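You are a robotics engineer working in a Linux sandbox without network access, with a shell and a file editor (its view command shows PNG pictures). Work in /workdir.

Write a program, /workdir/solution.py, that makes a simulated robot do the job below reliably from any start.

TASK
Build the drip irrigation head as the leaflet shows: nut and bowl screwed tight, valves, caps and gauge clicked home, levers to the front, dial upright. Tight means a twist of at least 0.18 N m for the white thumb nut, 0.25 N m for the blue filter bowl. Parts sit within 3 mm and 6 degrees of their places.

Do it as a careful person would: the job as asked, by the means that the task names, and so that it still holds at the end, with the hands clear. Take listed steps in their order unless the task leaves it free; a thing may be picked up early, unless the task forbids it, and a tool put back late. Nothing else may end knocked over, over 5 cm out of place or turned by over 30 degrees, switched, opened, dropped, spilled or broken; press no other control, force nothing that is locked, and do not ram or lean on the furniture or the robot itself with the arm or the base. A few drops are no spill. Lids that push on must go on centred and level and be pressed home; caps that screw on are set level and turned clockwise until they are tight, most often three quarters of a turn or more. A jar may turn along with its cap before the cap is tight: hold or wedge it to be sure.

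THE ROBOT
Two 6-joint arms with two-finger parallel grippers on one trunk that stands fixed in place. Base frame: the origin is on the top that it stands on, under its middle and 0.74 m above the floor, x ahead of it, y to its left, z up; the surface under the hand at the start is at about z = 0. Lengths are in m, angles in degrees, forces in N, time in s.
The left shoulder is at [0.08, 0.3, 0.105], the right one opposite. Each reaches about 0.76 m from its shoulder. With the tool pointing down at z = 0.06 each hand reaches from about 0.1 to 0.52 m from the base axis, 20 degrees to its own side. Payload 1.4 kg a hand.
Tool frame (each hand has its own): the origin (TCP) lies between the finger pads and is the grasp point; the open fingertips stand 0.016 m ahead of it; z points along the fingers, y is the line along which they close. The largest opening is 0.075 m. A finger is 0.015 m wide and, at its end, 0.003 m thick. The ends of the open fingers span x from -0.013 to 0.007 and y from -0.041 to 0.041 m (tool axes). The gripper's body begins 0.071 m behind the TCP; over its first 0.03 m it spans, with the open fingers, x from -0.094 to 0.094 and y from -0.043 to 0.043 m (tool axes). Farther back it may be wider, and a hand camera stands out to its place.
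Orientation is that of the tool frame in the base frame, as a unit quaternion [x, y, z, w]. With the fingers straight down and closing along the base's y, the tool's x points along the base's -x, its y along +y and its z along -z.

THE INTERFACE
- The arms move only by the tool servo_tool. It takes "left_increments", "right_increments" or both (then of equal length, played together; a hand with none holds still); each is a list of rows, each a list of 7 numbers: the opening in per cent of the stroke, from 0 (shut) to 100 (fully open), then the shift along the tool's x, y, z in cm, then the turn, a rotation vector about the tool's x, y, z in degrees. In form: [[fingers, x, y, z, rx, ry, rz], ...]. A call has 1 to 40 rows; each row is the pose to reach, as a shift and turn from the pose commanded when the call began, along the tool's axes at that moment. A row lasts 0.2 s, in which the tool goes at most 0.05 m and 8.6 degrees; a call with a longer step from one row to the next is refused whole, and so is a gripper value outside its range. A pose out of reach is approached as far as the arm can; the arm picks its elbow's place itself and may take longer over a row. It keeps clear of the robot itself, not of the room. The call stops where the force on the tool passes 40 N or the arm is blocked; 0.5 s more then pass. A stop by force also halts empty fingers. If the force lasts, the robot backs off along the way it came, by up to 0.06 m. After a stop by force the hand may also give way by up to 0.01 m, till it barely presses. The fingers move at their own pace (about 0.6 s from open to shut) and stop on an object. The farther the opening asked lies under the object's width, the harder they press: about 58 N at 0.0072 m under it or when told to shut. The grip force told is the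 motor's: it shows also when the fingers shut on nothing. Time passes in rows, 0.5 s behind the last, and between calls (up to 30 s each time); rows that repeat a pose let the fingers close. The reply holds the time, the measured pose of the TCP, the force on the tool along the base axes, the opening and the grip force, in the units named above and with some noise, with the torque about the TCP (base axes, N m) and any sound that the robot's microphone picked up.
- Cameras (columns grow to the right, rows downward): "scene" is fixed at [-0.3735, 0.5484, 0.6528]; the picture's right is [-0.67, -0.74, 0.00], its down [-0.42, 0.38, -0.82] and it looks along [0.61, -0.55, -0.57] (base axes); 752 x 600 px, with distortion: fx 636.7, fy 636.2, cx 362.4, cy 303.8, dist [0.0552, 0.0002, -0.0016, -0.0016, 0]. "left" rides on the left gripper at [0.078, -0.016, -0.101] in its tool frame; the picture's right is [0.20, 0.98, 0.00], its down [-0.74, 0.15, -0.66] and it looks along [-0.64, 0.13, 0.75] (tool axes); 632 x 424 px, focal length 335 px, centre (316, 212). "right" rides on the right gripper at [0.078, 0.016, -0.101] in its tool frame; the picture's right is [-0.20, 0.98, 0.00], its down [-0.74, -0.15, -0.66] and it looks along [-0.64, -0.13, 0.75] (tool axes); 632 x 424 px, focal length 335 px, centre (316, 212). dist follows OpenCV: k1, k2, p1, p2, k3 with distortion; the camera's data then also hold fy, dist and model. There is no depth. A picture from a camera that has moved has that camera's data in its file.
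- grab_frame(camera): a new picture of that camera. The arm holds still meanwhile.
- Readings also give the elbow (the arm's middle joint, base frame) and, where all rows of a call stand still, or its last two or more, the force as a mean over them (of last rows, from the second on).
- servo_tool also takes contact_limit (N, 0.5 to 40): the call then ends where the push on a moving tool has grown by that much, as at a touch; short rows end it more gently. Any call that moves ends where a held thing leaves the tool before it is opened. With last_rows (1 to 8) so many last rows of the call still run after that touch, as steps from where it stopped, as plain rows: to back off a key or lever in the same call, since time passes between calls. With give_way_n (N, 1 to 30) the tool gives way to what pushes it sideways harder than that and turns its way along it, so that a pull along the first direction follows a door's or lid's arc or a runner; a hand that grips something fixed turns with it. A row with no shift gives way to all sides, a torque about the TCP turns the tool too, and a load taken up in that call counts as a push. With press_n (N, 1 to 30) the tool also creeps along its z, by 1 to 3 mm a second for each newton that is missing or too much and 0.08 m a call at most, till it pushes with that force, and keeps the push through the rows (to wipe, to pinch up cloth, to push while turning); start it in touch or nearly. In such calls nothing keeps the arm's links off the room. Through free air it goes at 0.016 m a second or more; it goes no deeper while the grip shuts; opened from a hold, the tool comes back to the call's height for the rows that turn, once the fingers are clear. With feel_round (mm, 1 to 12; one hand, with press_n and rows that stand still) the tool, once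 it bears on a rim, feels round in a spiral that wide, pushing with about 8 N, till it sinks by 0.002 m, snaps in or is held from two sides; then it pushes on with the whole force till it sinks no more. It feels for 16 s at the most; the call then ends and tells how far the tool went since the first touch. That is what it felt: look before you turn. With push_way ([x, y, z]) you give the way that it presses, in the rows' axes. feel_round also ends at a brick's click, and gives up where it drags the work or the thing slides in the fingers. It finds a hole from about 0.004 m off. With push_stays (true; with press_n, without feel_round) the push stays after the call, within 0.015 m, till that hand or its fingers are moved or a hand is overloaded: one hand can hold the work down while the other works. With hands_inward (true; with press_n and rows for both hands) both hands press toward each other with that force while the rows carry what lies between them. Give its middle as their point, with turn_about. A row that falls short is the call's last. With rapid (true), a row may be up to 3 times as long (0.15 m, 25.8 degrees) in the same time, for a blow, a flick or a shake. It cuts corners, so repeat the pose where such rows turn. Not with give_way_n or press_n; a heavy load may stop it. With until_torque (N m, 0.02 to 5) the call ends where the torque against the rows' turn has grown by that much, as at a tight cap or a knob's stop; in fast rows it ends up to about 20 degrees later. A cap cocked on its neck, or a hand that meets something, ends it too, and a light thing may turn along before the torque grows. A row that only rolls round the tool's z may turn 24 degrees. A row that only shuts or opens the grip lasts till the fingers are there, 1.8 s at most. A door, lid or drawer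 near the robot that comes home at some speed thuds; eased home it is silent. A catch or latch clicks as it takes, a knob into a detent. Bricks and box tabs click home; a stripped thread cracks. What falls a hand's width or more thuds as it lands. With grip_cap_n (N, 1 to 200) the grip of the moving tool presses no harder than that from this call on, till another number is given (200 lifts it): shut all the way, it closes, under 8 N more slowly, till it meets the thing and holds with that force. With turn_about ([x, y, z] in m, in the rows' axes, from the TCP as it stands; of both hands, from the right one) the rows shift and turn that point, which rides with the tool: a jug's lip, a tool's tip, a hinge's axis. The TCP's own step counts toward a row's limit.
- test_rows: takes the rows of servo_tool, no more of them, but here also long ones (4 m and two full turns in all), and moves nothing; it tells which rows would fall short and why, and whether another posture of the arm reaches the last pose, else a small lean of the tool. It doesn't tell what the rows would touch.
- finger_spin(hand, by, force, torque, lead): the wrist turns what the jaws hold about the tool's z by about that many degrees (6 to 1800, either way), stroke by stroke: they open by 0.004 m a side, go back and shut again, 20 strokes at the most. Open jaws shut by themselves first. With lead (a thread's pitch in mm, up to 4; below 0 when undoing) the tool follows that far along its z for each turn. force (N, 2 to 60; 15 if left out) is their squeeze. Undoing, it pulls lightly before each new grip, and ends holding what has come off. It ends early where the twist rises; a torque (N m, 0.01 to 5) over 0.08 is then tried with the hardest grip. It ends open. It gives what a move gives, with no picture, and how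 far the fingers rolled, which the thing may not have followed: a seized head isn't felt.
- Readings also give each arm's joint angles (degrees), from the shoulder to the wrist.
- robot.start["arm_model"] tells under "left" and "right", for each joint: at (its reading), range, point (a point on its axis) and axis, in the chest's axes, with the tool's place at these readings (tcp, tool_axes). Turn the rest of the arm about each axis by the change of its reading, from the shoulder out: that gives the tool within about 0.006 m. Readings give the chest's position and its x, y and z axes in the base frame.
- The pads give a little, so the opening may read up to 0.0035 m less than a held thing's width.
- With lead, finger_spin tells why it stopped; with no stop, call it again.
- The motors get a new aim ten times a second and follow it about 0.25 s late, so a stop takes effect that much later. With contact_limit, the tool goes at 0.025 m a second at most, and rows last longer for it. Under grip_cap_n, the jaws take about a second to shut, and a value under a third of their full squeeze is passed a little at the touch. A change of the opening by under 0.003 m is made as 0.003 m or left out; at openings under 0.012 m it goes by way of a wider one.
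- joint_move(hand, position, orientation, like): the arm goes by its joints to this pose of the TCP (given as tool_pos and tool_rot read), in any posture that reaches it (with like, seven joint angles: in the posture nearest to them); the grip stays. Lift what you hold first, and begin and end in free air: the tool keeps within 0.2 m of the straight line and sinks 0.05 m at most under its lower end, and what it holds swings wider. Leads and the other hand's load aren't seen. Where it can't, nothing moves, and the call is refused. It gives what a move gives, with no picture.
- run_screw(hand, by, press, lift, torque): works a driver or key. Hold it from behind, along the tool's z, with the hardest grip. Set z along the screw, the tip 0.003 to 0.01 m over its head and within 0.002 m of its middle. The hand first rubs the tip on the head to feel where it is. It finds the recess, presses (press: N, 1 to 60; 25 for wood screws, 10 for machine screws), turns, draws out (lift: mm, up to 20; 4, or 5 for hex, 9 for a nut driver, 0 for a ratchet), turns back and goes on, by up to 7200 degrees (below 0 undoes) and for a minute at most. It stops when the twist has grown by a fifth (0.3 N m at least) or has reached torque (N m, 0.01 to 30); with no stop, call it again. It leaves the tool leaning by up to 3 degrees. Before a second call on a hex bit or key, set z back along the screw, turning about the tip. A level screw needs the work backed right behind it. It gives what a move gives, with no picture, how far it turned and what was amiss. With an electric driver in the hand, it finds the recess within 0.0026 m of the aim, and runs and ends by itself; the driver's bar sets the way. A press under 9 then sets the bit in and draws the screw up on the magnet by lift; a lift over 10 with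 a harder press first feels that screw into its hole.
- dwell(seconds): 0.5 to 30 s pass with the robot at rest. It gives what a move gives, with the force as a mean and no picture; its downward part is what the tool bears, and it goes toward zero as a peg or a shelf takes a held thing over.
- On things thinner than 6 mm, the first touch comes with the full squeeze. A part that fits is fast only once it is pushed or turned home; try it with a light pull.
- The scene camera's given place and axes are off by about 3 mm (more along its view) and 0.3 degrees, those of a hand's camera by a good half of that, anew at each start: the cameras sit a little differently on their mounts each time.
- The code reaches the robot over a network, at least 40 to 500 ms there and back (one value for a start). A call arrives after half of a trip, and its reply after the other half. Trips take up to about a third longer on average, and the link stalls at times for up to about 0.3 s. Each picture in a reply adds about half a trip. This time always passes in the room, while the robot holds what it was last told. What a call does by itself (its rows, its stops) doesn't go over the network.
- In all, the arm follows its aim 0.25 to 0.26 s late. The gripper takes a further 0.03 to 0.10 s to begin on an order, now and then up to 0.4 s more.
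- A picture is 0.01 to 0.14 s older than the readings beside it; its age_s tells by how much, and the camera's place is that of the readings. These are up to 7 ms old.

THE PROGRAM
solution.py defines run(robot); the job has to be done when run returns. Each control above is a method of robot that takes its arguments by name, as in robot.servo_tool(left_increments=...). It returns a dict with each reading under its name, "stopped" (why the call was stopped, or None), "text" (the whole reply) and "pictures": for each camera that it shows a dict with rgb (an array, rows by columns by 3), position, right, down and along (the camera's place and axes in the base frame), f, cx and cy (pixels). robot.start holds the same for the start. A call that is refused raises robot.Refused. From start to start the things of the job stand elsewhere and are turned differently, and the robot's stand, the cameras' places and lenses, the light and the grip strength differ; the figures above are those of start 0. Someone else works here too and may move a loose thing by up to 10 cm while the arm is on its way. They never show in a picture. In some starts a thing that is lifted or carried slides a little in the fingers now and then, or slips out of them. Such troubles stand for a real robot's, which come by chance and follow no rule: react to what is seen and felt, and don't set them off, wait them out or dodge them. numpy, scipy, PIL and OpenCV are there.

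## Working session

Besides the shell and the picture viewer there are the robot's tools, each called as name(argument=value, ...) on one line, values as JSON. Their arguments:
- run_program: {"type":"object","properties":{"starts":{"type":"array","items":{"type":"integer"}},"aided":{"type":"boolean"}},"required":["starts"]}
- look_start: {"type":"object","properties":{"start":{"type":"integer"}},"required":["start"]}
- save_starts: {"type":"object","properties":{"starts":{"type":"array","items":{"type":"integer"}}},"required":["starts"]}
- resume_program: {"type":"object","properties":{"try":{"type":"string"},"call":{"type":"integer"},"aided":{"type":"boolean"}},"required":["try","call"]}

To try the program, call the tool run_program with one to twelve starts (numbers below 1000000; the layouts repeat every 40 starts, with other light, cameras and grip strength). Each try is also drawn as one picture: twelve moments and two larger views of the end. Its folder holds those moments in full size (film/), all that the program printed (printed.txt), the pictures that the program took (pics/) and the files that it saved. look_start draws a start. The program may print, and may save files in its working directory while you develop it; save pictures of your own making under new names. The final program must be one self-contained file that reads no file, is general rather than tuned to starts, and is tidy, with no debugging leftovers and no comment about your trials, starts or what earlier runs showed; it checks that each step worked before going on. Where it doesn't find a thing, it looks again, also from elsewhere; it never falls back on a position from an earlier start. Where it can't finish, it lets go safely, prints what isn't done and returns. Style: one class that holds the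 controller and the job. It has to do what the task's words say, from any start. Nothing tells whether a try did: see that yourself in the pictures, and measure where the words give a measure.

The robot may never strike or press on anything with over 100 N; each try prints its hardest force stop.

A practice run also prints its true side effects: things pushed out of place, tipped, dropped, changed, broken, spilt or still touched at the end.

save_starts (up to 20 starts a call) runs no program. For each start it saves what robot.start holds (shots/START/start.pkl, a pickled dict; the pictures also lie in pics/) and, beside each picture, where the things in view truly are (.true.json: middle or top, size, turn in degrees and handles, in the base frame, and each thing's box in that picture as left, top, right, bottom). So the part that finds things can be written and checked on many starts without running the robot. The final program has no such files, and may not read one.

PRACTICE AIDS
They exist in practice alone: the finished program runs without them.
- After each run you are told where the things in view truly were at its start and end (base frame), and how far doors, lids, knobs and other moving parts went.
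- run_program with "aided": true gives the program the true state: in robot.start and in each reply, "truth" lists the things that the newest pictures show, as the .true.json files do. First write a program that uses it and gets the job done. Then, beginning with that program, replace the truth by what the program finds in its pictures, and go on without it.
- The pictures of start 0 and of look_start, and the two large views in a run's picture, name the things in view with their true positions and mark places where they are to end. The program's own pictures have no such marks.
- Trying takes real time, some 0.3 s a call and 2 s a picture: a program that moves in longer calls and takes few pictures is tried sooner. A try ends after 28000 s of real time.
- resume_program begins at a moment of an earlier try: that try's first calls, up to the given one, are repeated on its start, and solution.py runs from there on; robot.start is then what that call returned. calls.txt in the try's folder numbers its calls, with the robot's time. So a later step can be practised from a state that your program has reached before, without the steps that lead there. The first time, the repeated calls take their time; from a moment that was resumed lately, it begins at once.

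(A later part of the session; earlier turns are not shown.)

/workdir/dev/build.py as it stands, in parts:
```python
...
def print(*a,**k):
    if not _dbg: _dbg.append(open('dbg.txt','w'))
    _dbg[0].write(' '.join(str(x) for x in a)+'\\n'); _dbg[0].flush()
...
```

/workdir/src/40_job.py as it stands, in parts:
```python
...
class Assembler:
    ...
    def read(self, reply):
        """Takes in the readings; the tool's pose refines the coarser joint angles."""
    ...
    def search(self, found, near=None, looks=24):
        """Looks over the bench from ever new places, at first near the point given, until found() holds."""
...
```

```bash
cd /workdir && grep -n -i "ring" dev/e[2-9].py dev/e1[0-2].py | cut -c1-220 | head -30; grep -il "ring" runs/0{16,17,18,19,20}*/dbg.txt; ls runs/026_start44/pics | head -60 | tr '\n' ' '; cat dev/ov.py | head -30
```

```text
dev/e2.py:3:    ry=[t for t in robot.start['truth'] if 'ring' in t['name']][0]['centre'][1]-0.32
dev/e4.py:4:    ry=[t for t in T if 'ring' in t['name']][0]['centre'][1]
dev/e7.py:9:    part=named(A,RING); arm,G,seat=direct(A,part,at(0.054),0.09,arms=arms); pick(A,arm,part,G,3)
dev/e7.py:13:    lower(A,arm,goal,seat,(-0.004,-0.012,-0.018)); A.look(arm); let_go(A,arm); A.glide(arm,shifted(A.tool_of(arm),0.05*Z)); A.look(arm); tr(A,'ring'); part.fitted=True; part.pose=at(0.05)
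dev/e7.py:29:        r=A.read(robot.finger_spin(hand=arm.name,by=720,force=20,torque=0.4,lead=3)); print('SPIN',r['t'],A.tool_of(arm)[:3,3]/MM,arm.q/DEG,arm.gap,tail(r)); A.look(arm); tr(A,'bowl'); tr(A,'ring')
dev/e8.py:19:    part=named(A,RING); home=part.pose
dev/e8.py:23:        A.fit_load(arm,A.look(arm)); tr(A,'ring'); print('gap',arm.gap)
dev/e8.py:26:        let_go(A,arm,0.04); A.look(arm); tr(A,'ring')
dev/e9.py:2:def ring_test(A,robot):
dev/e9.py:4:    part=named(A,RING); home=part.pose; at=lambda z: A.bench@pose([0,FILTER_Y*MM,z]); seat=at(0.049)
dev/e9.py:5:    show=lambda w,r: print(w,where(A,arm,seat),'gap',arm.gap,arm.force,tru(r,'ring'),tail(r))
dev/e9.py:97:    if s in (0,3,5): ring_test(A,robot)
runs/016_start0/dbg.txt
runs/016_start2/dbg.txt
runs/016_start3/dbg.txt
runs/016_start5/dbg.txt
runs/017_start0/dbg.txt
runs/017_start2/dbg.txt
runs/017_start3/dbg.txt
runs/017_start5/dbg.txt
runs/018_start0/dbg.txt
runs/018_start5/dbg.txt
000_left.json 000_left.png 000_right.json 000_right.png 000_scene.json 000_scene.png 006_scene.json 006_scene.png 009_left.json 009_left.png 011_left.json 011_left.png 014_left.json 014_left.png 017_left.json 017_left.png 021_right.json 021_right.png 024_right.json 024_right.png 026_right.json 026_right.png 029_right.json 029_right.png 031_right.json 031_right.png 034_right.json 034_right.png 037_right.json 037_right.png 040_right.json 040_right.png 042_right.json 042_right.png 045_right.json 045_right.png 049_right.json 049_right.png 053_left.json 053_left.png 067_left.json 067_left.png 070_left.json 070_left.png 077_left.json 077_left.png 088_left.json 088_left.png 092_left.json 092_left.png 095_left.json 095_left.png 098_left.json 098_left.png 100_left.json 100_left.png 103_left.json 103_left.png 105_left.json 105_left.png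 """ov.py out cols scale RUN:pic[,pic..] ... : pictures with the model edges drawn (o) or plain"""
from lib import *
KN={k.name:k for k in KINDS}
def looks(run):
    run=sorted(glob.glob(f'/workdir/runs/{run}*'),key=len)[0]; pics,L=runpics(run); out={}
    for f,c,r,i in pics:
        n=[x for x in L[i+1:i+3] if x[0]=='note:look']
        if n: out[int(os.path.basename(f).split('_')[0])]=(f,n[0][1],L[i][2],L[i+1:i+5])
    return out
def view_of(f,n):
    v=make_view(loadpic(f)); v.pose=n['camera']; v.screens=hand_screens(n['tool'],n['gap']); return v
if __name__=='__main__':
    out,cols,scale=sys.argv[1],int(sys.argv[2]),float(sys.argv[3]); ims=[]
    for a in sys.argv[4:]:
        run,ps=a.split(':'); Ls=looks(run)
        for p in ps.split(','):
            f,n,_,after=Ls[int(p.rstrip('o'))]; v=view_of(f,n)
            im=cv2.resize(np.clip(v.image*1.15,0,255).astype(np.uint8)[:,:,::-1],None,fx=scale,fy=scale,interpolation=cv2.INTER_CUBIC)
            if p.endswith('o'):
                S=joined(placed(FIXTURES,n['bench']),*[placed(KN[k].shape,P) for k,P,_ in n['parts'] if P is not None])
                if n.get('load'):
                    P=[x[1]['pose'] for x in after if x[0]=='note:load']; S=joined(S,placed(KN[n['load'][0]].shape,P[0] if P else n['tool']@n['load'][1]))
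                im=draw(v,expected_edges(v,S),None,scale,im)
            cv2.putText(im,run+':'+p,(4,14),0,0.5,(0,255,255),1); ims.append(im)
    while len(ims)%cols: ims.append(0*ims[0])
    cv2.imwrite(out,np.vstack([np.hstack(ims[k:k+cols]) for k in range(0,len(ims),cols)]))
```

```bash
cd /workdir && sed -n 17,28p dev/e8.py | cut -c1-260; grep -h -i -A1 "ring" runs/01[45]*/dbg.txt | head -24 | cut -c1-200; cd dev && python3 ov.py /tmp/a.png 2 1.0 026_start44:70,77 026_start73:$(ls ../runs/026_start73/pics/*left.png | sed 's/.*\///; s/_.*//' | awk '$1>45' | sed -n '4,5p' | sed 's/^0*//' | paste -sd,)
```

```text
            print('touch',tilt,gap,z,'model %.1f seen %.1f'%(a,b),arm.force)
        A.glide(arm,shifted(T,0.04*Z))
    part=named(A,RING); home=part.pose
    for force,dz,tilt in ((3,0,0),(3,-0.004,0),(8,-0.003,0),(20,-0.003,0)):
        part.pose=home
        arm,G,seat=direct(A,part,shifted(home,0.01*Z),0.01,tilts=np.array([tilt*DEG]),arms=arms); pick(A,arm,part,shifted(G,dz*Z),force)
        A.fit_load(arm,A.look(arm)); tr(A,'ring'); print('gap',arm.gap)
        if arm.gap>0.03:
            A.arrive(arm,shifted(home,0.008*Z)@inverse(arm.grasp),-Z); A.glide(arm,shifted(home,0.001*Z)@inverse(arm.grasp),hold=2); 
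        let_go(A,arm,0.04); A.look(arm); tr(A,'ring')
PLAN ring cost 1.9 left az 45.0 tilt -10.0
  look left score 0.47 n 188 reach 14 surprise 1.4 moved [-0.5 -3.2 -0.9 -0.1  0.  -0.1]
--
  load ring score 0.09 n 196 surprise 2.4 [-3.79 -1.01 -0.9  -0.31 -2.68 -0.28]
TRUTH [([0.25, 0.319, 0.015], -90.0, 0, [0.012, 0.018], [0.059, 0.059, 0.006])]
--
PLAN ring cost 1.9 left az 45.0 tilt -10.0
  look left score 0.51 n 135 reach 6 surprise 0.9 moved [-0.2 -0.3 -0.4  0.  -0.1 -0. ]
--
  load ring score 0.12 n 204 surprise 2.0 [-3.59 -0.72 -0.22 -0.01  2.52 -0.01]
TRUTH [([0.255, 0.327, 0.014], -90.0, 14, [0.001, 0.028], [0.059, 0.059, 0.006])]
--
PLAN ring cost 1.9 left az 45.0 tilt -10.0
  look left score 0.45 n 136 reach 6 surprise 1.1 moved [-0.  -0.2 -0.4 -0.2  0.1 -0. ]
--
  load ring score 0.12 n 235 surprise 2.1 [ 2.92 -1.94  0.55  0.01  1.38 -0.  ]
TRUTH [([0.261, 0.325, 0.013], -96.0, 21, [-0.004, 0.03], [0.059, 0.059, 0.006])]
--
PLAN ring cost 2.3 left az 75.0 tilt 20.0
  look left score 0.49 n 146 reach 20 surprise 0.8 moved [ 1.2 -1.6 -1.  -0.2  0.  -0.2]
--
  load ring score 0.02 n 195 surprise 0.6 [-0.39 -0.79  0.   -0.13  0.25  0.19]
TRUTH [([0.2, 0.472, 0.015], -91.0, 1, [0.012, 0.018], [0.059, 0.059, 0.006])]
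--
```

View /tmp/a.png

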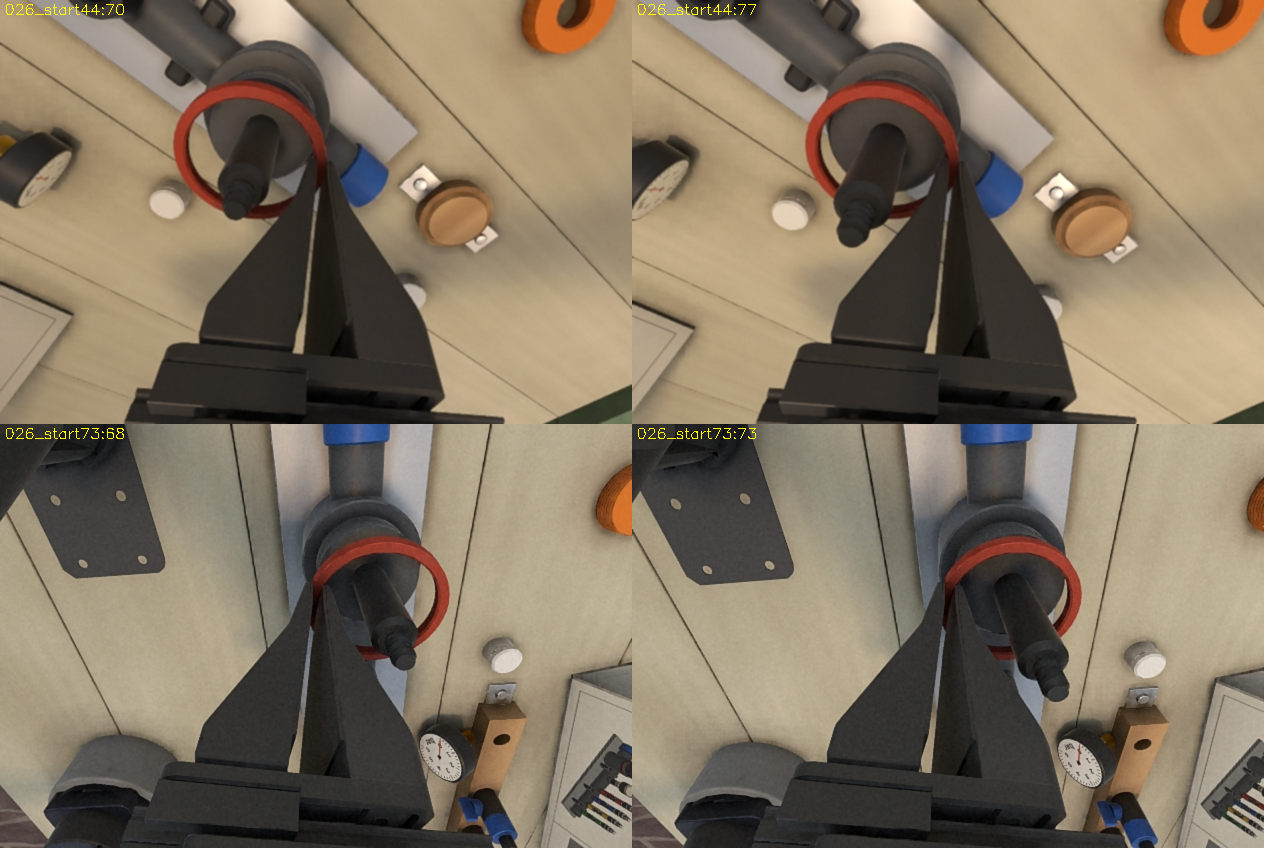

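```bash
cd /workdir && for r in runs/014_start1 runs/015_start1; do echo $r; sed -n '/PLAN ring/,$p' $r/dbg.txt | grep -v "look\|arrive\|miss" | head -22 | cut -c1-170; done; ls runs/015_start1/pics/*.png | sed 's/.*\///' | tr '\n' ' '
```

```text
runs/014_start1
PLAN ring cost 1.9 left az 45.0 tilt -10.0
  refit score 0.74 n 248 [-0.07 -0.11  0.65  0.01 -0.    0.  ]
  at grasp ['1.7', '1.3'] [ 1.4  -0.7   0.52  0.16  0.21  0.32]
  gap 0.0583 8.3 
  lifted gap 0.0453
  load ring score 0.09 n 196 surprise 2.4 [-3.79 -1.01 -0.9  -0.31 -2.68 -0.28]
TRUTH [([0.25, 0.319, 0.015], -90.0, 0, [0.012, 0.018], [0.059, 0.059, 0.006])]
gap 0.0453
  released  
TRUTH [([0.25, 0.318, 0.015], -90.0, 0, [0.012, 0.018], [0.059, 0.059, 0.006])]
PLAN ring cost 1.9 left az 45.0 tilt -10.0
  refit score 0.77 n 248 [-0.12 -1.62 -0.33 -0.03  0.    0.  ]
  at grasp ['2.1', '0.3'] [-1.17  0.69  0.26 -0.18  0.2   0.35]
  gap 0.0583 14.3 
  lifted gap 0.044
  load ring score 0.12 n 204 surprise 2.0 [-3.59 -0.72 -0.22 -0.01  2.52 -0.01]
TRUTH [([0.255, 0.327, 0.014], -90.0, 14, [0.001, 0.028], [0.059, 0.059, 0.006])]
gap 0.044
  released  
TRUTH [([0.255, 0.327, 0.014], -90.0, 14, [0.001, 0.027], [0.059, 0.059, 0.006])]
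PLAN ring cost 1.9 left az 45.0 tilt -10.0
  refit score 0.41 n 243 [ 3.3   3.68 -0.19 -0.04  0.03  0.  ]
runs/015_start1
PLAN ring cost 0.3 left az 45.0 tilt 0.0
shut tip [ 1.14 -0.98  3.92] gap 0.058 16.7 [1.7 0.8 2.3] [([0.251, 0.319, 0.015], 2)] 
1 tip [-1.01 -1.08  5.69] gap 0.058 16.4 [-0.7  0.5 -2.4] [([0.25, 0.318, 0.016], 3)] 
2 tip [-0.8  -0.73  8.24] gap 0.0555 7.7 [ 0.8  0.2 -2.5] [([0.249, 0.319, 0.016], 2)] 
3 tip [-0.13 -0.52  9.99] gap 0.0577 20.2 [ 0.3 -1.1 -2.2] [([0.25, 0.319, 0.016], 1)] 
4 tip [-1.09 -0.72 11.04] gap 0.058 20.9 [ 0.5 -0.1 -2.3] [([0.249, 0.319, 0.016], 1)] 
5 tip [-0.92 -0.71 12.34] gap 0.0577 21.4 [-0.3 -0.1 -2.7] [([0.249, 0.319, 0.016], 1)] 
6 tip [-1.26 -0.77 15.4 ] gap 0.0567 17.9 [-1.4 -0.3 -2.8] [([0.249, 0.319, 0.016], 1)] 
7 tip [-1.95 -0.94 17.68] gap 0.058 20.4 [ 0.3 -0.2 -2.8] [([0.248, 0.319, 0.017], 1)] 
8 tip [ 1.6  -4.08 21.27] gap 0.0264 0.1 [ 0.2 -0.1 -0.4] [([0.241, 0.326, 0.014], 22)] stopped in row 3 (left hand): the held thing left the tool; the commanded pose is 
PLAN ring cost 0.3 left az 45.0 tilt 0.0
shut tip [-1.95 -0.45 13.05] gap 0.0443 14.5 [-0.2  0.2  3.4] [([0.237, 0.33, 0.013], 21)] 
1 tip [-1.97 -0.47 14.03] gap 0.0443 14.5 [-0.5  0.5 -3.6] [([0.237, 0.33, 0.013], 21)] 
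2 tip [-2.27 -0.63 14.2 ] gap 0.0443 14.8 [-1.1  0.7 -5.4] [([0.237, 0.33, 0.013], 21)] 
3 tip [-2.47 -0.92 14.41] gap 0.0443 14.7 [-1.3  0.1 -6.6] [([0.237, 0.33, 0.013], 21)] 
4 tip [-2.4  -0.75 14.8 ] gap 0.0443 14.4 [-1.7 -1.  -8.8] [([0.237, 0.33, 0.013], 21)] 
5 tip [-2.34 -0.51 14.94] gap 0.044 14.6 [-1.7 -1.9 -9. ] [([0.237, 0.33, 0.013], 21)] 
6 tip [-1.97 -0.58 15.62] gap 0.0437 12.7 [ 0.1 -1.3 -8.9] [([0.237, 0.33, 0.013], 21)] 
7 tip [ 0.1   1.18 22.67] gap 0.0267 0.0 [0.9 1.  0.8] [([0.237, 0.33, 0.013], 21)] stopped in row 1 (left hand): the held thing left the tool; the commanded pose is now 
000_left.png 000_right.png 000_scene.png 005_left.png 008_left.png 010_left.png 013_left.png 017_left.png 021_left.png 023_left.png 026_left.png 037_left.png 042_left.png 046_left.png 048_left.png 051_left.png 060_left.png 
```

```bash
cd /workdir && f(){ sed 's/slid.*|/|/; s/  */ /g' | cut -c1-135; }; echo 59; sed -n '/== head/,$p' runs/026_start59/dbg.txt | grep -v "look\|plan" | f | sed -n '1,42p'; echo 62; sed -n '/== head/,$p' runs/026_start62/dbg.txt | grep -v "look\|plan" | f | sed -n '1,24p'
```

```text
59
== head t 1158 cpu 37 wall 1594
 seen head q 3.8 turn_known True | T d=[ 1. -0. -0.] yaw -104 tilt 0 z 0
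 at grasp [ 0.07 -0.06 -3.41 0.5 0.07 -0.51]
 load 0.59 1.1 [ 0.24 -0.37 -0.54 0.16 0.14 -0.14] | T d=[ 1. 0. -0.] yaw -89 tilt 0 z 123
 to final [269.06 202.76 101. ] lean 0
 load 0.59 1.1 [ 0.33 -0.3 -0.59 0.06 -0.01 0.22] | T d=[ 1. -0. -0.] yaw -92 tilt 3 z 113
 over rim 112 [-0.37 -0.04 13.95 -1.33 -2.98 -0.47]
 sunk 0 [-0.5 -0.15 5.26 -0.35 -0.83 -0.18] 8.200000000000001 | T d=[-0. -0. 5.] yaw -92 tilt 1 z 106
 sunk 3 [-0.6 -0.09 5.12 -0.33 -0.8 -0.06] 11.3 | T d=[-0. -0. 5.] yaw -92 tilt 1 z 106
 sunk 8 [-0.56 0.26 3.84 -0.18 -0.46 0.04] 15.500000000000002 | T d=[-0. -0. 4.] yaw -92 tilt 1 z 105
 load 0.60 1.1 [ 0.26 -0.29 -0.42 0.07 0.57 0.33] | T d=[ 1. -0. -1.] yaw -92 tilt 3 z 113
 over rim 112 [-0.23 0.12 14.12 -0.79 -1.6 -0.55]
 sunk 0 [-1.29 0.94 7.49 -0.39 -0.84 -0.18] 7.2 | T d=[-1. 1. 7.] yaw -91 tilt 2 z 108
 sunk 3 [-1.09 0.84 5.23 -0.42 -0.89 -0.18] 8.5 | T d=[-1. 1. 5.] yaw -91 tilt 2 z 106
 sunk 8 [-1.18 0.81 4.78 -0.42 -0.9 -0.08] 10.700000000000001 | T d=[-1. 1. 5.] yaw -91 tilt 2 z 105
 load 0.58 1.0 [ 0.17 -0.3 -0.38 0.04 0.36 0.27] | T d=[ 0. 0. -0.] yaw -92 tilt 3 z 115
 over rim 112 [ 2.71 0.42 15.17 -1.25 -2.6 1.25]
 sunk 0 [ 0.54 0.96 5.22 -0.18 -0.3 0.36] 9.700000000000001 | T d=[1. 1. 5.] yaw -92 tilt 1 z 106
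 sunk 3 [ 0.07 0.97 4.48 -0.12 -0.19 0.2 ] 11.0 | T d=[1. 1. 5.] yaw -92 tilt 1 z 105
 sunk 8 [-0.24 0.8 3.68 -0.1 -0.16 0.11] 16.3 | T d=[-0. 1. 4.] yaw -92 tilt 1 z 105
 load 0.60 2.0 [ 0.48 -0.48 -0.78 -0.04 -0.41 0.61] | T d=[ 2. -0. -1.] yaw -93 tilt 3 z 113
 over rim 112 [-2.05 1.6 14.16 -1.51 -3.13 -0.68]
 sunk 0 [-2.02 1.11 5.12 -0.5 -1.01 0.02] 7.3999999999999995 | T d=[-0. 1. 5.] yaw -92 tilt 1 z 105
 sunk 3 [-1.96 1.03 4.67 -0.45 -0.91 0.1 ] 10.4 | T d=[-0. 1. 5.] yaw -92 tilt 1 z 105
 sunk 8 [-1.8 0.95 3.62 -0.36 -0.78 0.21] 14.700000000000001 | T d=[-0. 1. 4.] yaw -92 tilt 1 z 105
 load 0.59 1.8 [ 0.36 -0.44 -0.7 -0.12 -0.64 0.48] | T d=[ 2. 0. -1.] yaw -92 tilt 2 z 114
 over rim 112 [ 0.86 -1.89 14.65 -1.17 -2.57 -0.85]
 sunk 0 [-0.68 -0.71 5.49 -0.13 -0.25 -0.08] 9.5 | T d=[-0. -0. 5.] yaw -91 tilt 0 z 106
 sunk 3 [-1.33 -0.44 4.91 -0.07 -0.14 0.02] 11.4 | T d=[-0. -0. 5.] yaw -91 tilt 0 z 106
 sunk 8 [-1.18 -0.29 3.83 0.02 0.05 0.06] 14.3 | T d=[-0. -0. 4.] yaw -91 tilt 1 z 105
 load 0.61 1.2 [ 0.24 -0.37 -0.44 -0.06 0.09 0.31] | T d=[ 1. -0. -1.] yaw -91 tilt 2 z 116
 over rim 112 [ 0.41 1.85 15.53 -0.59 -1.38 -0.3 ]
 sunk 0 [-2.27 3.47 10.75 -0.67 -0.96 0.44] 10.399999999999999 | T d=[-1. 4. 11.] yaw -91 tilt 2 z 111
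 sunk 3 [-2.24 3.49 10.37 -0.8 -1.04 0.53] 12.799999999999999 | T d=[-1. 4. 11.] yaw -90 tilt 2 z 111
 sunk 8 [-2.14 3.46 10.21 -0.82 -1.15 0.62] 16.8 | T d=[-2. 4. 11.] yaw -90 tilt 2 z 111
 load 0.56 1.1 [ 0.26 -0.38 -0.45 -0.04 0.15 0.15] | T d=[ 1. 0. -1.] yaw -91 tilt 3 z 114
 over rim 112 [-1.78 -1.41 13.81 -1.07 -1.97 1.15]
 sunk 0 [-1.73 -0.25 5.54 -0.26 -0.47 0.37] 6.7 | T d=[-1. -0. 5.] yaw -92 tilt 1 z 106
 sunk 3 [-1.67 -0.23 5.19 -0.24 -0.43 0.29] 8.600000000000001 | T d=[-1. -0. 5.] yaw -92 tilt 1 z 106
 sunk 8 [-1.8 -0.16 3.7 -0.2 -0.35 0.18] 13.200000000000001 | T d=[-1. -0. 4.] yaw -92 tilt 1 z 105
Trouble: the head does not go in.
 load 0.58 1.9 [ 0.32 -0.35 -0.68 -0.24 -0.82 0.6 ] | T d=[ 1. 1. -1.] yaw -2 tilt 1 z 126
62
== head t 1197 cpu 35 wall 1750
 seen head q 3.6 turn_known True | T d=[ 1. 0. -1.] yaw -94 tilt 0 z 0
 at grasp [-1.03 -0.24 -1.01 -0.24 0.33 0.53]
 load 0.66 2.2 [ 1.15 0.1 -0.16 -0.2 -0. 0.79] | T d=[-0. 0. -1.] yaw 88 tilt 1 z 124
 to final [272.05 12.92 101. ] lean 5
 load 0.72 1.9 [ 1.31 0.08 -0.33 0.12 -0.05 -0.45] | T d=[-2. 0. -1.] yaw 90 tilt 0 z 111
 over rim 112 [ 0.31 0.19 11.61 0.98 -0.51 0.17]
 sunk 0 [ 1.55 -0.82 7.61 0.28 -1.17 0.25] 8.5 | T d=[ 0. -0. 7.] yaw 91 tilt 1 z 108
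 sunk 3 [ 1.21 -0.57 5.83 0.25 -1.11 0.21] 7.199999999999999 | T d=[ 0. -0. 5.] yaw 91 tilt 1 z 106
 sunk 8 [ 0.86 -0.74 4.46 0.15 -1.01 0.12] 11.6 | T d=[ 0. -0. 5.] yaw 90 tilt 1 z 105
 load 0.71 1.7 [ 1.31 0.18 -0.29 -0. 0.04 -0.05] | T d=[-1. 1. -1.] yaw 90 tilt 1 z 106
 over rim 112 [-0.17 -0.14 6.38 0.35 0.32 -1.28]
 sunk 0 [-0.46 -0.15 5.93 1.05 -0.9 -0.14] 3.4000000000000004 | T d=[-1. -0. 5.] yaw 91 tilt 1 z 106
 ! 1252.9 None snap [ 2. 1. 23.2]
 pushed 32 [ 2. 1. 23.2] [268.51 9.13 96.31] | T d=[4. 4. 4.] yaw 92 tilt 0 z 100
 inspect head score 0.73 n 107 [ 0.21 -0.61 1.48 0.66 -2.31 -89.99] False | T d=[ 0. -0. 1.] yaw 92 tilt 0 z 100
== head t 1262 cpu 40 wall 1912
 seen head q 3.8 turn_known False | T d=[ 0. 0. -1.] yaw -116 tilt 0 z 0
 seen head q 4.3 turn_known True | T d=[-0. -1. -1.] yaw -116 tilt 0 z 0
 at grasp [ 0.21 -0.24 0.07 -0.29 -0.45 0.6 ]
 load 0.67 1.6 [ 0.46 0.24 0.39 0.11 -0.72 -0.53] | T d=[ 1. 1. -1.] yaw 1 tilt 1 z 127
 to final [272.08 -39.08 101. ] lean 5
 load 0.64 1.4 [ 0.69 0.31 0.16 0.01 -0.6 0.21] | T d=[ 1. 1. -0.] yaw -1 tilt 0 z 111
 over rim 112 [-0.11 -0.22 10.36 0.8 -0.35 -0.32]
```

```bash
cd /workdir && cat > dev/an3.py <<'E'
import sys,glob,re,numpy as np,collections
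R=collections.defaultdict(list)
num=r'(-?[\d.]+(?:e-?\d+)?)'
for d in sorted(glob.glob('/workdir/runs/%s_start*'%sys.argv[1])):
    name=None;rim=None;fin=False
    for l in open(d+'/dbg.txt'):
        m=re.match(r'== (.*) t \d',l)
        if m: name=m[1].split()[-1]
        if l.startswith('  to '): fin='final' in l
        m=re.match(r'  over rim (\d+)',l)
        if m: rim=int(m[1])
        m=re.match(r'  sunk (\d+) \[(.*?)\] '+num+r' \| T d=\[(.*?)\].* z (-?\d+)',l)
        if m:
            tw=np.array(m[2].split(),float); T=np.array(m[4].split(),float)
            R[name,rim].append((int(m[1]),tw[2],float(m[3]),T[2],int(m[5]),np.hypot(*T[:2]),int(d.split('start')[1])))
for k,v in R.items():
    v=np.array(v); A=np.c_[np.ones(len(v)),v[:,2]]; c=np.linalg.lstsq(A,v[:,3]-v[:,1],rcond=None)[0]
    print(k,len(v),'true-read = %.2f + %.3f F, rms %.2f'%(*c,np.std(v[:,3]-v[:,1]-A@c)),'F %.0f..%.0f'%(v[:,2].min(),v[:,2].max()),'true z:',dict(sorted(collections.Counter(v[:,4].astype(int).tolist()).items())))
E
python3 dev/an3.py 026; grep -h "pushed" runs/026*/dbg.txt | sed 's/  */ /g; s/\[ /[/g' | awk '{printf "%s/%s/%s ", $2, $5, $NF} END {print ""}' | tr -d ']' | fold -w 200
```

```text
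('pack', 138) 48 true-read = -22.44 + -0.622 F, rms 24.41 F -4..1 true z: {72: 9, 86: 9, 100: 6, 123: 1, 124: 1, 126: 2, 127: 1, 128: 3, 129: 1, 130: 10, 131: 3, 134: 2}
('pack', 125) 46 true-read = -10.05 + 1.978 F, rms 15.86 F -2..8 true z: {72: 9, 86: 1, 105: 1, 107: 1, 108: 2, 109: 5, 110: 5, 111: 4, 112: 4, 113: 4, 114: 8, 115: 1, 117: 1}
('nut', 138) 27 true-read = -0.80 + 0.013 F, rms 0.54 F -5..14 true z: {135: 27}
('bowl', 143) 10 true-read = 0.42 + -0.100 F, rms 0.67 F -1..2 true z: {129: 1, 130: 2, 131: 1, 132: 2, 133: 2, 134: 1, 140: 1}
('bowl', 128) 9 true-read = 0.55 + -0.198 F, rms 0.51 F -0..1 true z: {111: 2, 112: 2, 113: 2, 115: 2, 117: 1}
('bowl', 72) 12 true-read = 1.48 + 0.054 F, rms 0.76 F 1..10 true z: {65: 9, 69: 1, 71: 2}
('gauge', 58) 9 true-read = -0.01 + 0.000 F, rms 0.60 F 1..6 true z: {45: 6, 46: 2, 48: 1}
('cap', 167) 20 true-read = 0.34 + 0.417 F, rms 1.49 F -1..16 true z: {156: 5, 160: 1, 161: 1, 165: 1, 166: 8, 167: 4}
('valve', 58) 69 true-read = -0.12 + 0.002 F, rms 0.68 F 3..16 true z: {48: 1, 49: 7, 50: 25, 51: 4, 52: 7, 53: 15, 54: 7, 58: 3}
('head', 112) 479 true-read = -15.81 + 0.131 F, rms 36.10 F 3..21 true z: {0: 63, 100: 33, 101: 1, 104: 3, 105: 69, 106: 175, 107: 10, 108: 27, 109: 14, 111: 23, 112: 61}
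('gauge', 22) 7 true-read = 0.78 + -0.017 F, rms 0.71 F -0..13 true z: {8: 2, 9: 1, 10: 1, 22: 3}
('valve', 22) 14 true-read = -0.32 + 0.301 F, rms 0.57 F -0..13 true z: {8: 2, 21: 11, 22: 1}
24/21.5/44 28/20.5/155 16/15.3/44 20/19.4/44 16/16.1/44 16/15.9/44 20/22.1/100 20/19.4/44 20/16.4/45 24/17.9/44 20/20.3/44 24/22./44 12/18.3/100 20/20.8/100 16/17.4/100 12/18.4/100 24/20.7/44 28/19.8/
155 20/16./44 20/19.8/44 24/24.2/44 20/18.1/44 20/15.3/100 24/24.3/44 20/16.5/155 20/16.8/44 24/20.7/44 24/25.4/44 20/20.5/44 16/19.4/100 12/19.4/100 20/21.8/100 28/25.6/44 36/27.2/155 24/23.4/44 24/2
2.2/44 20/20.6/44 16/2.1/44 32/23.2/100 20/19.9/100 24/23./44 28/22.8/155 24/22.5/44 20/24.5/44 20/19.7/44 24/22.5/44 24/20.4/100 16/22.3/100 24/19.5/100 24/19.4/100 44/37.2/100 24/21.2/44 24/21.1/155
 28/25.4/44 12/21.6/44 20/15.2/43 24/19.7/44 28/24./44 32/24.2/155 24/23.2/44 24/23.7/44 20/18.9/44 20/17.1/44 24/24.1/100 20/20.2/100 20/20.2/100 32/26./44 32/22.7/155 24/22.6/44 20/20.6/44 20/19.4/4
4 20/21.2/44 24/22.1/100 
```

```bash
cd /workdir && cat > dev/brief.py <<'E'
"""brief.py RUN START 'from regex' n [skip regex]: compact log lines"""
import sys,re
L=open('/workdir/runs/%s_start%s/dbg.txt'%tuple(sys.argv[1:3])).read().splitlines()
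pat,_,k=sys.argv[3].partition('#'); idx=[i for i,l in enumerate(L) if re.search(pat,l)][int(k or 0)]
skip=sys.argv[5] if len(sys.argv)>5 else 'zzzz'; n=0
for l in L[idx:]:
    if re.search(skip,l): continue
    l=re.sub(r'-?\d+\.\d+',lambda m:('%.2f' if abs(float(m[0]))<1 and ('load' in l[:7] and m.start()<10 or 'firm' in l or 'score' in l and m.start()<35 or 'stroke' in l) else '%.1f')%float(m[0]),l)
    if '--slid' not in sys.argv: l=re.sub(r'slid (\S+) \[.*?\]',r's\1',l)
    l=re.sub(r'(\d)\.(?=[ \]])',r'\1',l); l=re.sub(r'\s+',' ',l).replace('[ ','[').replace(' ]',']').replace('| T d=','T').replace(' yaw ',' y').replace(' tilt ',' t')
    print(l.strip()[:170]); n+=1
    if n>=int(sys.argv[4]): break
E
for a in "56 == head#1" "67 == head#3" "68 == head#0"; do set -- $a; echo "--- $1"; python3 dev/brief.py 026 $1 "$2 $3" 22 "look|sunk 3|sunk 0"; done
```

```text
--- 56
== head t 1234 cpu 45 wall 1764
seen head q 4.0 turn_known True T[1 1 1] y40 t90 z 0
plan right 11.6 lean 48 change [1.1 6.8 2.8 -3.3 -4.9 -1]
at grasp [-1 -0.5 -0.4 -0.1 -0.2 -0.3]
load 0.41 2.0 [-0.2 -0.3 1.1 -0.1 -1.2 -0.1] s0.8 T[1 0 -1] y-10 t3 z 26
to spare [181.4 -12.2 0] lean 38
down [-1 0.3 2.0 0.3 1.6 -1.3] 5.5 T[-0 1 0] y-17 t2 z 0
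down [-1.1 0.8 1.9 0.5 1.6 -0.8] 2.6 T[-0 1 0] y-17 t2 z 0
down [-1.2 0.8 1.7 0.4 1.6 -0.9] 6.0 T[-0 1 0] y-17 t2 z 0
seen head q 3.9 turn_known True T[-0 1 -1] y-17 t0 z 0
plan left 0.8 lean 0 change [-1.4 -3.7 -4.4 -0.1 0.6 -0.1]
at grasp [-0.4 -0.6 1.2 -0.2 0.1 0.3]
load 0.65 1.9 [0.6 -0 0.2 -0.1 -0.6 0.8] s0.7 T[1 0 -1] y-2 t1 z 123
to final [271.5 155.8 101] lean 0
load 0.66 1.1 [0.7 0.1 0.2 0.1 0.3 -0.3] s0.7 T[1 -0 -1] y1 t2 z 118
over rim 112 [0.1 -0.2 17.3 -1.1 -1.2 -0.2]
sunk 8 [-0.2 0.2 4.7 -1.1 -1.4 -0.0] 10.7 T[0 -0 5] y1 t2 z 106
load 0.63 1.0 [0.7 0.1 0.1 0.1 -0.1 -0.1] s0.7 T[1 -0 -1] y0 t3 z 115
over rim 112 [-0.3 -0.2 15.7 -2.0 -2.2 -0.3]
sunk 8 [-1.3 0.6 3.9 -0.9 -0.8 0.3] 14.7 T[-1 -0 4] y1 t1 z 105
load 0.64 2.2 [1.6 -0.3 -0.5 0.3 0.6 -0.1] s0.7 T[1 -1 -1] y1 t1 z 106
over rim 112 [0.3 1.0 5.9 -1.1 0.6 0.1]
--- 67
== head t 1404 cpu 47 wall 2144
seen head q 3.1 turn_known True T[0 1 0] y-70 t0 z 0
plan right 4.1 lean 20 change [-0.6 -0.6 -0.5 0.3 0.0 -0.1]
at grasp [-1.0 -1.9 -1.6 -0.7 -0.1 0.2]
load 0.59 1.8 [-0.4 0.1 -0.5 0.2 0.4 -0.8] s0.6 T[0 0 -0] y-176 t1 z 126
to final [274.9 -146.0 101] lean 20
load 0.63 2.5 [0.6 0.4 -1.2 0.1 1.0 -0.7] s0.6 T[-0 -0 -1] y-178 t2 z 115
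over rim 112 [0.3 -0.2 14.7 0.8 -1.8 0.5]
! 1452.9 None snap [1.2 0.4 19.4]
pushed 24 [1.2 0.4 19.4] [274.7 -146.5 98.0] T[-1 1 2] y-179 t1 z 100
inspect head score 0.74 n 56 [-0.64 0.5 3.4 1.2 -0.4 -90] False T[-1 -0 1] y-179 t1 z 100
Trouble: the head does not sit right.
seen head q 4.3 turn_known True T[1 -0 -1] y-179 t1 z 100
plan right 0.3 lean 1 change [3.3 -1.1 1.1 1.1 -0.3 -0.8]
at grasp [-0.3 -0.2 -1.5 -0.1 -0.1 0.4]
load 0.72 2.1 [-0.1 0.4 0.6 0.4 -1.0 -0.6] s0.7 T[1 1 -3] y-178 t1 z 111
to final [274.9 -146.0 101] lean 1
load 0.76 2.1 [-0.2 0.5 0.6 0.3 -1.3 -0.6] s0.8 T[2 -0 -3] y-179 t3 z 105
over rim 112 [0.3 0.4 6.8 0.2 -2.3 1.3]
pushed 44 [0.4 -0.5 37.2] [274.4 -147.4 93.0] T[2 0 7] y180 t1 z 100
Trouble: the head did not click home.
! 1522.1 None pop [1.8 1.9 1.2]
--- 68
== head t 1416 cpu 43 wall 2052
seen head q 3.9 turn_known True T[84 10 -1] y-97 t0 z 0
plan right 0.6 lean 0 change [0.5 3.2 0.3 -0.2 0.5 1.5]
at grasp [-1.6 0.4 -0.0 -0.2 -0.3 -0.4]
load 0.68 2.0 [0.5 -0.8 -0.5 -0.2 -0.7 0.1] s0.7 T[68 -252 -130] y-97 t0 z 0
to final [270.5 -84.0 101] lean 0
load 0.65 2.1 [0.8 -0.7 -0.6 -0.2 -0.7 -0.3] s0.7 T[66 -252 -114] y-97 t0 z 0
over rim 112 [1.6 -2.1 13.6 0.9 -0.8 -0.4]
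sunk 8 [0.6 -1.3 5.1 0.7 -0.8 -0.2] 9.4 T[66 -254 -101] y-97 t0 z 0
load 0.58 1.9 [0.8 -0.6 -0.5 -0.1 -0.6 -0.1] s0.6 T[66 -253 -107] y-97 t0 z 0
over rim 112 [0.1 -0.3 6.9 -0.2 -1.1 0.6]
sunk 8 [0.5 -1.5 3.5 0.8 0.2 -0.7] 16.6 T[66 -254 -101] y-97 t0 z 0
load 0.57 1.9 [0.9 -0.5 -0.5 -0.1 -0.6 -0.1] s0.6 T[66 -253 -107] y-97 t0 z 0
over rim 112 [1.4 -0.7 6.5 0.8 -0.5 -1.8]
sunk 8 [0.3 -0.5 3.9 0.7 -0.2 0.1] 17.0 T[66 -254 -101] y-97 t0 z 0
load 0.55 2.3 [1.0 -0.5 -0.5 0.0 -0.6 -0.6] s0.6 T[66 -254 -108] y-97 t0 z 0
over rim 112 [-1.2 1.1 7.2 -1.0 -2.8 2.2]
sunk 8 [-0.5 -0.4 3.5 0.7 -0.4 -0.8] 17.8 T[66 -254 -101] y-97 t0 z 0
load 0.60 1.8 [0.9 -0.4 -0.4 0.0 -0.6 -0.3] s0.6 T[66 -254 -107] y-97 t0 z 0
over rim 112 [0.8 -1.5 6.9 1.1 -0.2 -0.7]
sunk 8 [0.4 -1.0 3.7 1.2 -0.0 -0.2] 19.7 T[66 -254 -101] y-97 t0 z 0
load 0.56 1.8 [0.9 -0.4 -0.3 -0.0 -0.6 -0.4] s0.6 T[65 -253 -107] y-97 t0 z 0
```

```bash
cd /workdir && cat > dev/moved.py <<'E'
"""moved.py RUN: when things that no hand holds have moved, and lateral forces"""
import sys,glob,pickle,numpy as np
for d in sorted(glob.glob('/workdir/runs/%s_start*'%sys.argv[1]),key=lambda d:int(d.split('start')[1])):
    if len(sys.argv)>2 and d.split('start')[1] not in sys.argv[2:]: continue
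    L=pickle.load(open(d+'/log.pkl','rb')); seen={}; out=[]; t=0; big=[]
    for n,kw,r in L:
        t=r.get('t',t)
        for a in('left','right'):
            f=r.get(a+'_ft_force')
            if f and np.hypot(*f[:2])>11: big.append('%.0f:%s%.0f'%(t,a[0],np.hypot(*f[:2])))
        for x in r.get('truth') or []:
            if not any(w in x['name'] for w in('manifold','leaflet','rack','stand')): continue
            c=np.array(x['centre']); k=x['name']
            if k in seen and np.abs(c-seen[k][0]).max()>0.0015: out.append('%s %.0f-%.0f %s'%(k.split()[-1],seen[k][1],t,((c-seen[k][0])*1e3).round().astype(int)[:2])); seen[k]=[c,t]
            seen.setdefault(k,[c,t])[1]=t
    print(d.split('_')[1],out,'F',' '.join(big[:14]))
E
python3 dev/moved.py 026; python3 - <<'E'
import pickle,numpy as np
L=pickle.load(open('/workdir/runs/026_start67/log.pkl','rb')); last={}; t=0
for n,kw,r in L:
    t=r.get('t',t)
    for x in r.get('truth') or []:
        if ('valve' in x['name'] and x['centre'][0]<0.28 and abs(x['centre'][2]-0.078)<0.0015) or ('bowl' in x['name'] and abs(x['centre'][2]-0.111)<0.0015):
            c=tuple(x['centre'][:2])
            if last.get(x['name'])!=c: print('%.0f'%t,x['name'][:6],c,end='; ')
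            last[x['name']]=c
E
```

```text
start40 ['manifold 118-120 [-3 -2]'] F 120:l13
start42 [] F 190:l12 192:l12 193:l12 194:l12 196:l15 197:l15 240:l15 241:l15 243:l17 244:l18 246:l19 249:l20 251:l21 254:l20
start44 [] F 
start50 ['manifold 167-168 [5 0]', 'manifold 168-170 [-3  0]', 'manifold 170-172 [-2  0]', 'manifold 176-177 [3 0]', 'manifold 177-178 [13  0]', 'manifold 178-180 [-9  0]', 'manifold 180-183 [-7  0]'] F 172:l13 174:l13 176:l14 177:l13 227:l12 230:l11 231:l12 232:l12 402:r12 404:r12 1250:r12
start53 [] F 
start56 [] F 
start59 [] F 
start62 [] F 
start67 [] F 
start68 ['manifold 167-279 [1 5]'] F 182:l11 184:l12 186:l13 189:l11 208:l13 210:l13 212:l14 214:l16 215:l15 216:l15 218:l15 228:l12 230:l13 231:l15
start73 ['manifold 201-245 [0 4]'] F 155:l12 159:l14 160:l14 162:l15 163:l17 186:l12 188:l13 211:l13 214:l15 216:l17
start78 [] F 
897 blue f (0.27, 0.165); 1058 red va (0.262, 0.01); 1108 blue v (0.263, -0.042); 1149 blue v (0.262, -0.042); 1150 yellow (0.262, -0.094); 1242 green  (0.263, -0.146); 1246 green  (0.262, -0.146); 1290 red va (0.262, 0.011); 1305 red va (0.262, 0.01); 1344 blue v (0.263, -0.042); 1346 blue v (0.262, -0.042); 1484 blue f (0.271, 0.166); 1499 blue f (0.271, 0.165); 1499 red va (0.264, 0.01); 1499 blue v (0.265, -0.042); 1499 yellow (0.265, -0.094); 1499 green  (0.265, -0.146); 1502 green  (0.264, -0.146); 1507 green  (0.265, -0.146); 1522 blue f (0.271, 0.164); 1522 red va (0.265, 0.009); 1522 blue v (0.266, -0.043); 1522 yellow (0.267, -0.095); 1522 green  (0.267, -0.149); 1536 green  (0.267, -0.148); 1540 green  (0.267, -0.149); 1548 green  (0.267, -0.148); 1556 green  (0.269, -0.148); 1563 green  (0.268, -0.148); 1627 green  (0.268, -0.147); 1695 green  (0.268, -0.148); 1697 green  (0.267, -0.147); 1711 green  (0.267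, -0.148); 1713 green  (0.267, -0.147); 
```

```bash
cd /workdir && for a in "50 30" "56 14" "68 26"; do set -- $a; echo "--- $1"; python3 dev/brief.py 026 $1 "== cap" $2 "look|sunk 3"; done
```

```text
--- 50
== cap t 1131 cpu 39 wall 1295
seen cap q 3.7 turn_known True T[1 1 -1] y-15 t0 z 0
plan right 3.0 lean 15 change [2.6 -0.7 1.2 0.2 -0.4 0.1]
at grasp [-1.8 -0.8 -1.4 -0.3 0.0 -0.1]
load 0.27 1.7 [-0.6 0.6 -0.4 0.2 0.8 -0.0] s0.6 T[2 5 -1] y-14 t1 z 182
Trouble: the cap cannot be put in its place as it is held.
Trouble: the cap cannot be put in its place as it is held.
load 0.25 0.1 [0.1 0.0 0.1 -0.0 -0.0 -0] s0.5 T[1 2 -3] y-14 t13 z 23
load 0.47 0.8 [0.1 0.4 0.1 0.1 -0.2 0.0] s0.6 T[3 4 -0] y-14 t40 z 17
load 0.60 0.3 [0.2 0.1 -0.1 -0.0 0.1 -0.0] s0.6 T[1 3 -0] y16 t46 z 20
to spare [126.7 -62.0 0] lean 31
down [-0.0 -1.4 4.8 0.0 -1.3 1.8] 7.2 T[2 2 5] y18 t47 z 0
down [0.8 -1.2 5.0 -1.0 -0.6 0.6] 3.3 T[2 2 5] y17 t47 z 0
down [0.7 -1.6 4.8 -1.1 -0.5 0.6] 11.3 T[2 2 5] y17 t47 z 0
Trouble: the cap does not come down to its place.
load 0.59 0.4 [0.1 0.1 0.0 -0 0.2 0] s0.7 T[-3 1 -1] y106 t46 z 14
to spare [101.0 -587.0 0] lean 31
down [1.8 1.6 5.4 0.4 0.1 -0.9] 7.4 T[-0 3 5] y105 t46 z 0
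down [2.9 -9.9 5.7 -1.1 0.4 -0.3] 2.7 T[1 -8 5] y105 t45 z -1
down [4.6 -9.1 5.0 -1.1 -0.7 -1.0] 8.8 T[1 -8 5] y104 t46 z -1
Trouble: the cap does not come down to its place.
load 0.61 0.4 [0.2 0.1 -0.1 -0.0 0.2 -0] s0.7 T[-2 -1 -0] y122 t45 z 17
to spare [126.7 -62.0 0] lean 31
down [3.7 1.6 5.4 0.8 -2.2 1.0] 9.5 T[-0 1 5] y122 t48 z 0
down [3.6 3.1 5.5 0.6 -1.7 0.3] 4.7 T[1 2 5] y121 t48 z 0
down [3.9 2.5 4.6 1.1 -2.2 -0.0] 13.3 T[1 2 5] y121 t49 z 0
seen cap q 2.7 turn_known True T[1 -0 1] y112 t90 z 0
plan right 15.2 lean 46 change [30.5 -1.0 0.9 -33.6 13.1 95.8]
seen cap q 4.4 turn_known True T[2 -0 0] y112 t90 z 0
plan right 11.4 lean 50 change [4.5 0.8 3.5 -0.4 4.1 -0.7]
--- 56
== cap t 888 cpu 27 wall 1171
Trouble: the left arm fell short.
seen cap q 3.5 turn_known True T[0 -1 -0] y62 t0 z 0
plan left 2.4 lean 10 change [-2.9 0.2 -5.0 0.3 0.7 -0.6]
at grasp [0.3 0.2 1.7 -0.1 -0.2 -0.1]
load 0.58 1.3 [0.8 0.2 0.5 -0.1 -0.2 0.0] s0.7 T[1 1 -1] y152 t0 z 181
Trouble: the cap cannot be put in its place as it is held.
Trouble: the cap cannot be put in its place as it is held.
load 0.28 0.6 [0.2 -0.1 0.2 -0.0 0.5 0] s0.5 T[-2 1 4] y107 t8 z 28
load 0.44 0.4 [0.1 -0.2 0.0 -0.0 -0.0 -0.0] s0.7 T[3 -2 6] y102 t32 z 25
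to spare [131.5 62.9 0] lean 30
down [-0.7 0.9 0.6 -0.1 0.6 -0.2] 4.4 T[2 -0 5] y100 t40 z -3
seen cap q 0.6 turn_known True T[-11 10 -0] y98 t0 z 0
Trouble: the cap is not where it was seen.
--- 68
== cap t 1076 cpu 33 wall 1411
seen cap q 3.2 turn_known True T[-0 3 -1] y-84 t0 z 0
plan left 3.0 lean 10 change [4.0 -4.8 -9.2 0.3 0.3 2.1]
at grasp [-0.1 0.2 -2.6 0.1 0.3 0.4]
load 0.62 4.1 [-1.5 -1.8 0.0 -0.1 -0.9 0.0] s0.6 T[2 4 -1] y-53 t1 z 182
to final [270.8 71.0 158] lean 9
load 0.60 4.0 [-1.5 -1.8 0.1 -0.1 -0.8 0.0] s0.7 T[1 4 -0] y-53 t2 z 173
over rim 167 [0.0 0.4 12.1 -0.5 -0.7 1.3]
sunk 0 [-0.3 0.0 4.8 -0.8 -0.6 1.1] 5.2 T[0 7 9] y-53 t2 z 166
sunk 8 [-0.6 -0.3 4 -1.0 -0.5 1.1] 9.3 T[0 7 9] y-53 t2 z 166
load 0.69 0.5 [-0 -0.1 -0 -0.0 -0.5 0.0] s0.7 T[0 7 4] y-53 t2 z 173
over rim 167 [-0.3 0.0 12.7 -1.9 -1.3 1.3]
sunk 0 [-1.4 0.1 5.1 -0.6 -0.1 1.2] 8.2 T[-1 7 9] y-53 t1 z 167
sunk 8 [-1.5 -0.6 3.6 -0.7 -0.1 1.2] 11.0 T[-1 7 9] y-53 t1 z 167
load 0.69 0.3 [0.0 -0.1 0 0.0 -0.2 0.0] s0.7 T[0 7 4] y-53 t2 z 173
over rim 167 [2.1 -0.2 12.3 -1.1 -1.0 1.3]
sunk 0 [0.7 0.6 5.5 -0.8 -0.5 1.3] 3.9 T[1 9 9] y-53 t2 z 166
sunk 8 [0.5 0.6 4.4 -1.1 -0.7 1.3] 9.0 T[1 8 9] y-53 t2 z 166
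load 0.72 0.3 [0.0 -0.1 0.1 0.0 -0.1 0] s0.7 T[-0 7 3] y-53 t3 z 173
over rim 167 [-1.8 0.8 12.8 -1.8 -1.4 1.0]
sunk 0 [-2.8 1.1 5.3 -0.5 -0.1 0.9] 8.1 T[-2 9 9] y-53 t1 z 167
sunk 8 [-2.4 0.6 3.6 -0.9 -0.4 0.9] 16.4 T[-1 8 9] y-53 t2 z 166
load 0.72 0.4 [-0.1 -0.1 0.2 0.1 -0.4 -0.0] s0.7 T[-1 7 3] y-53 t3 z 173
over rim 167 [0.9 -2.8 12.7 -2.1 -1.3 1.2]
sunk 0 [0.8 -2.4 0.3 -0.2 0.2 1.2] -0.8 T[1 5 3] y-53 t1 z 161
! 1182.4 None snap [1 0 21.1]
```

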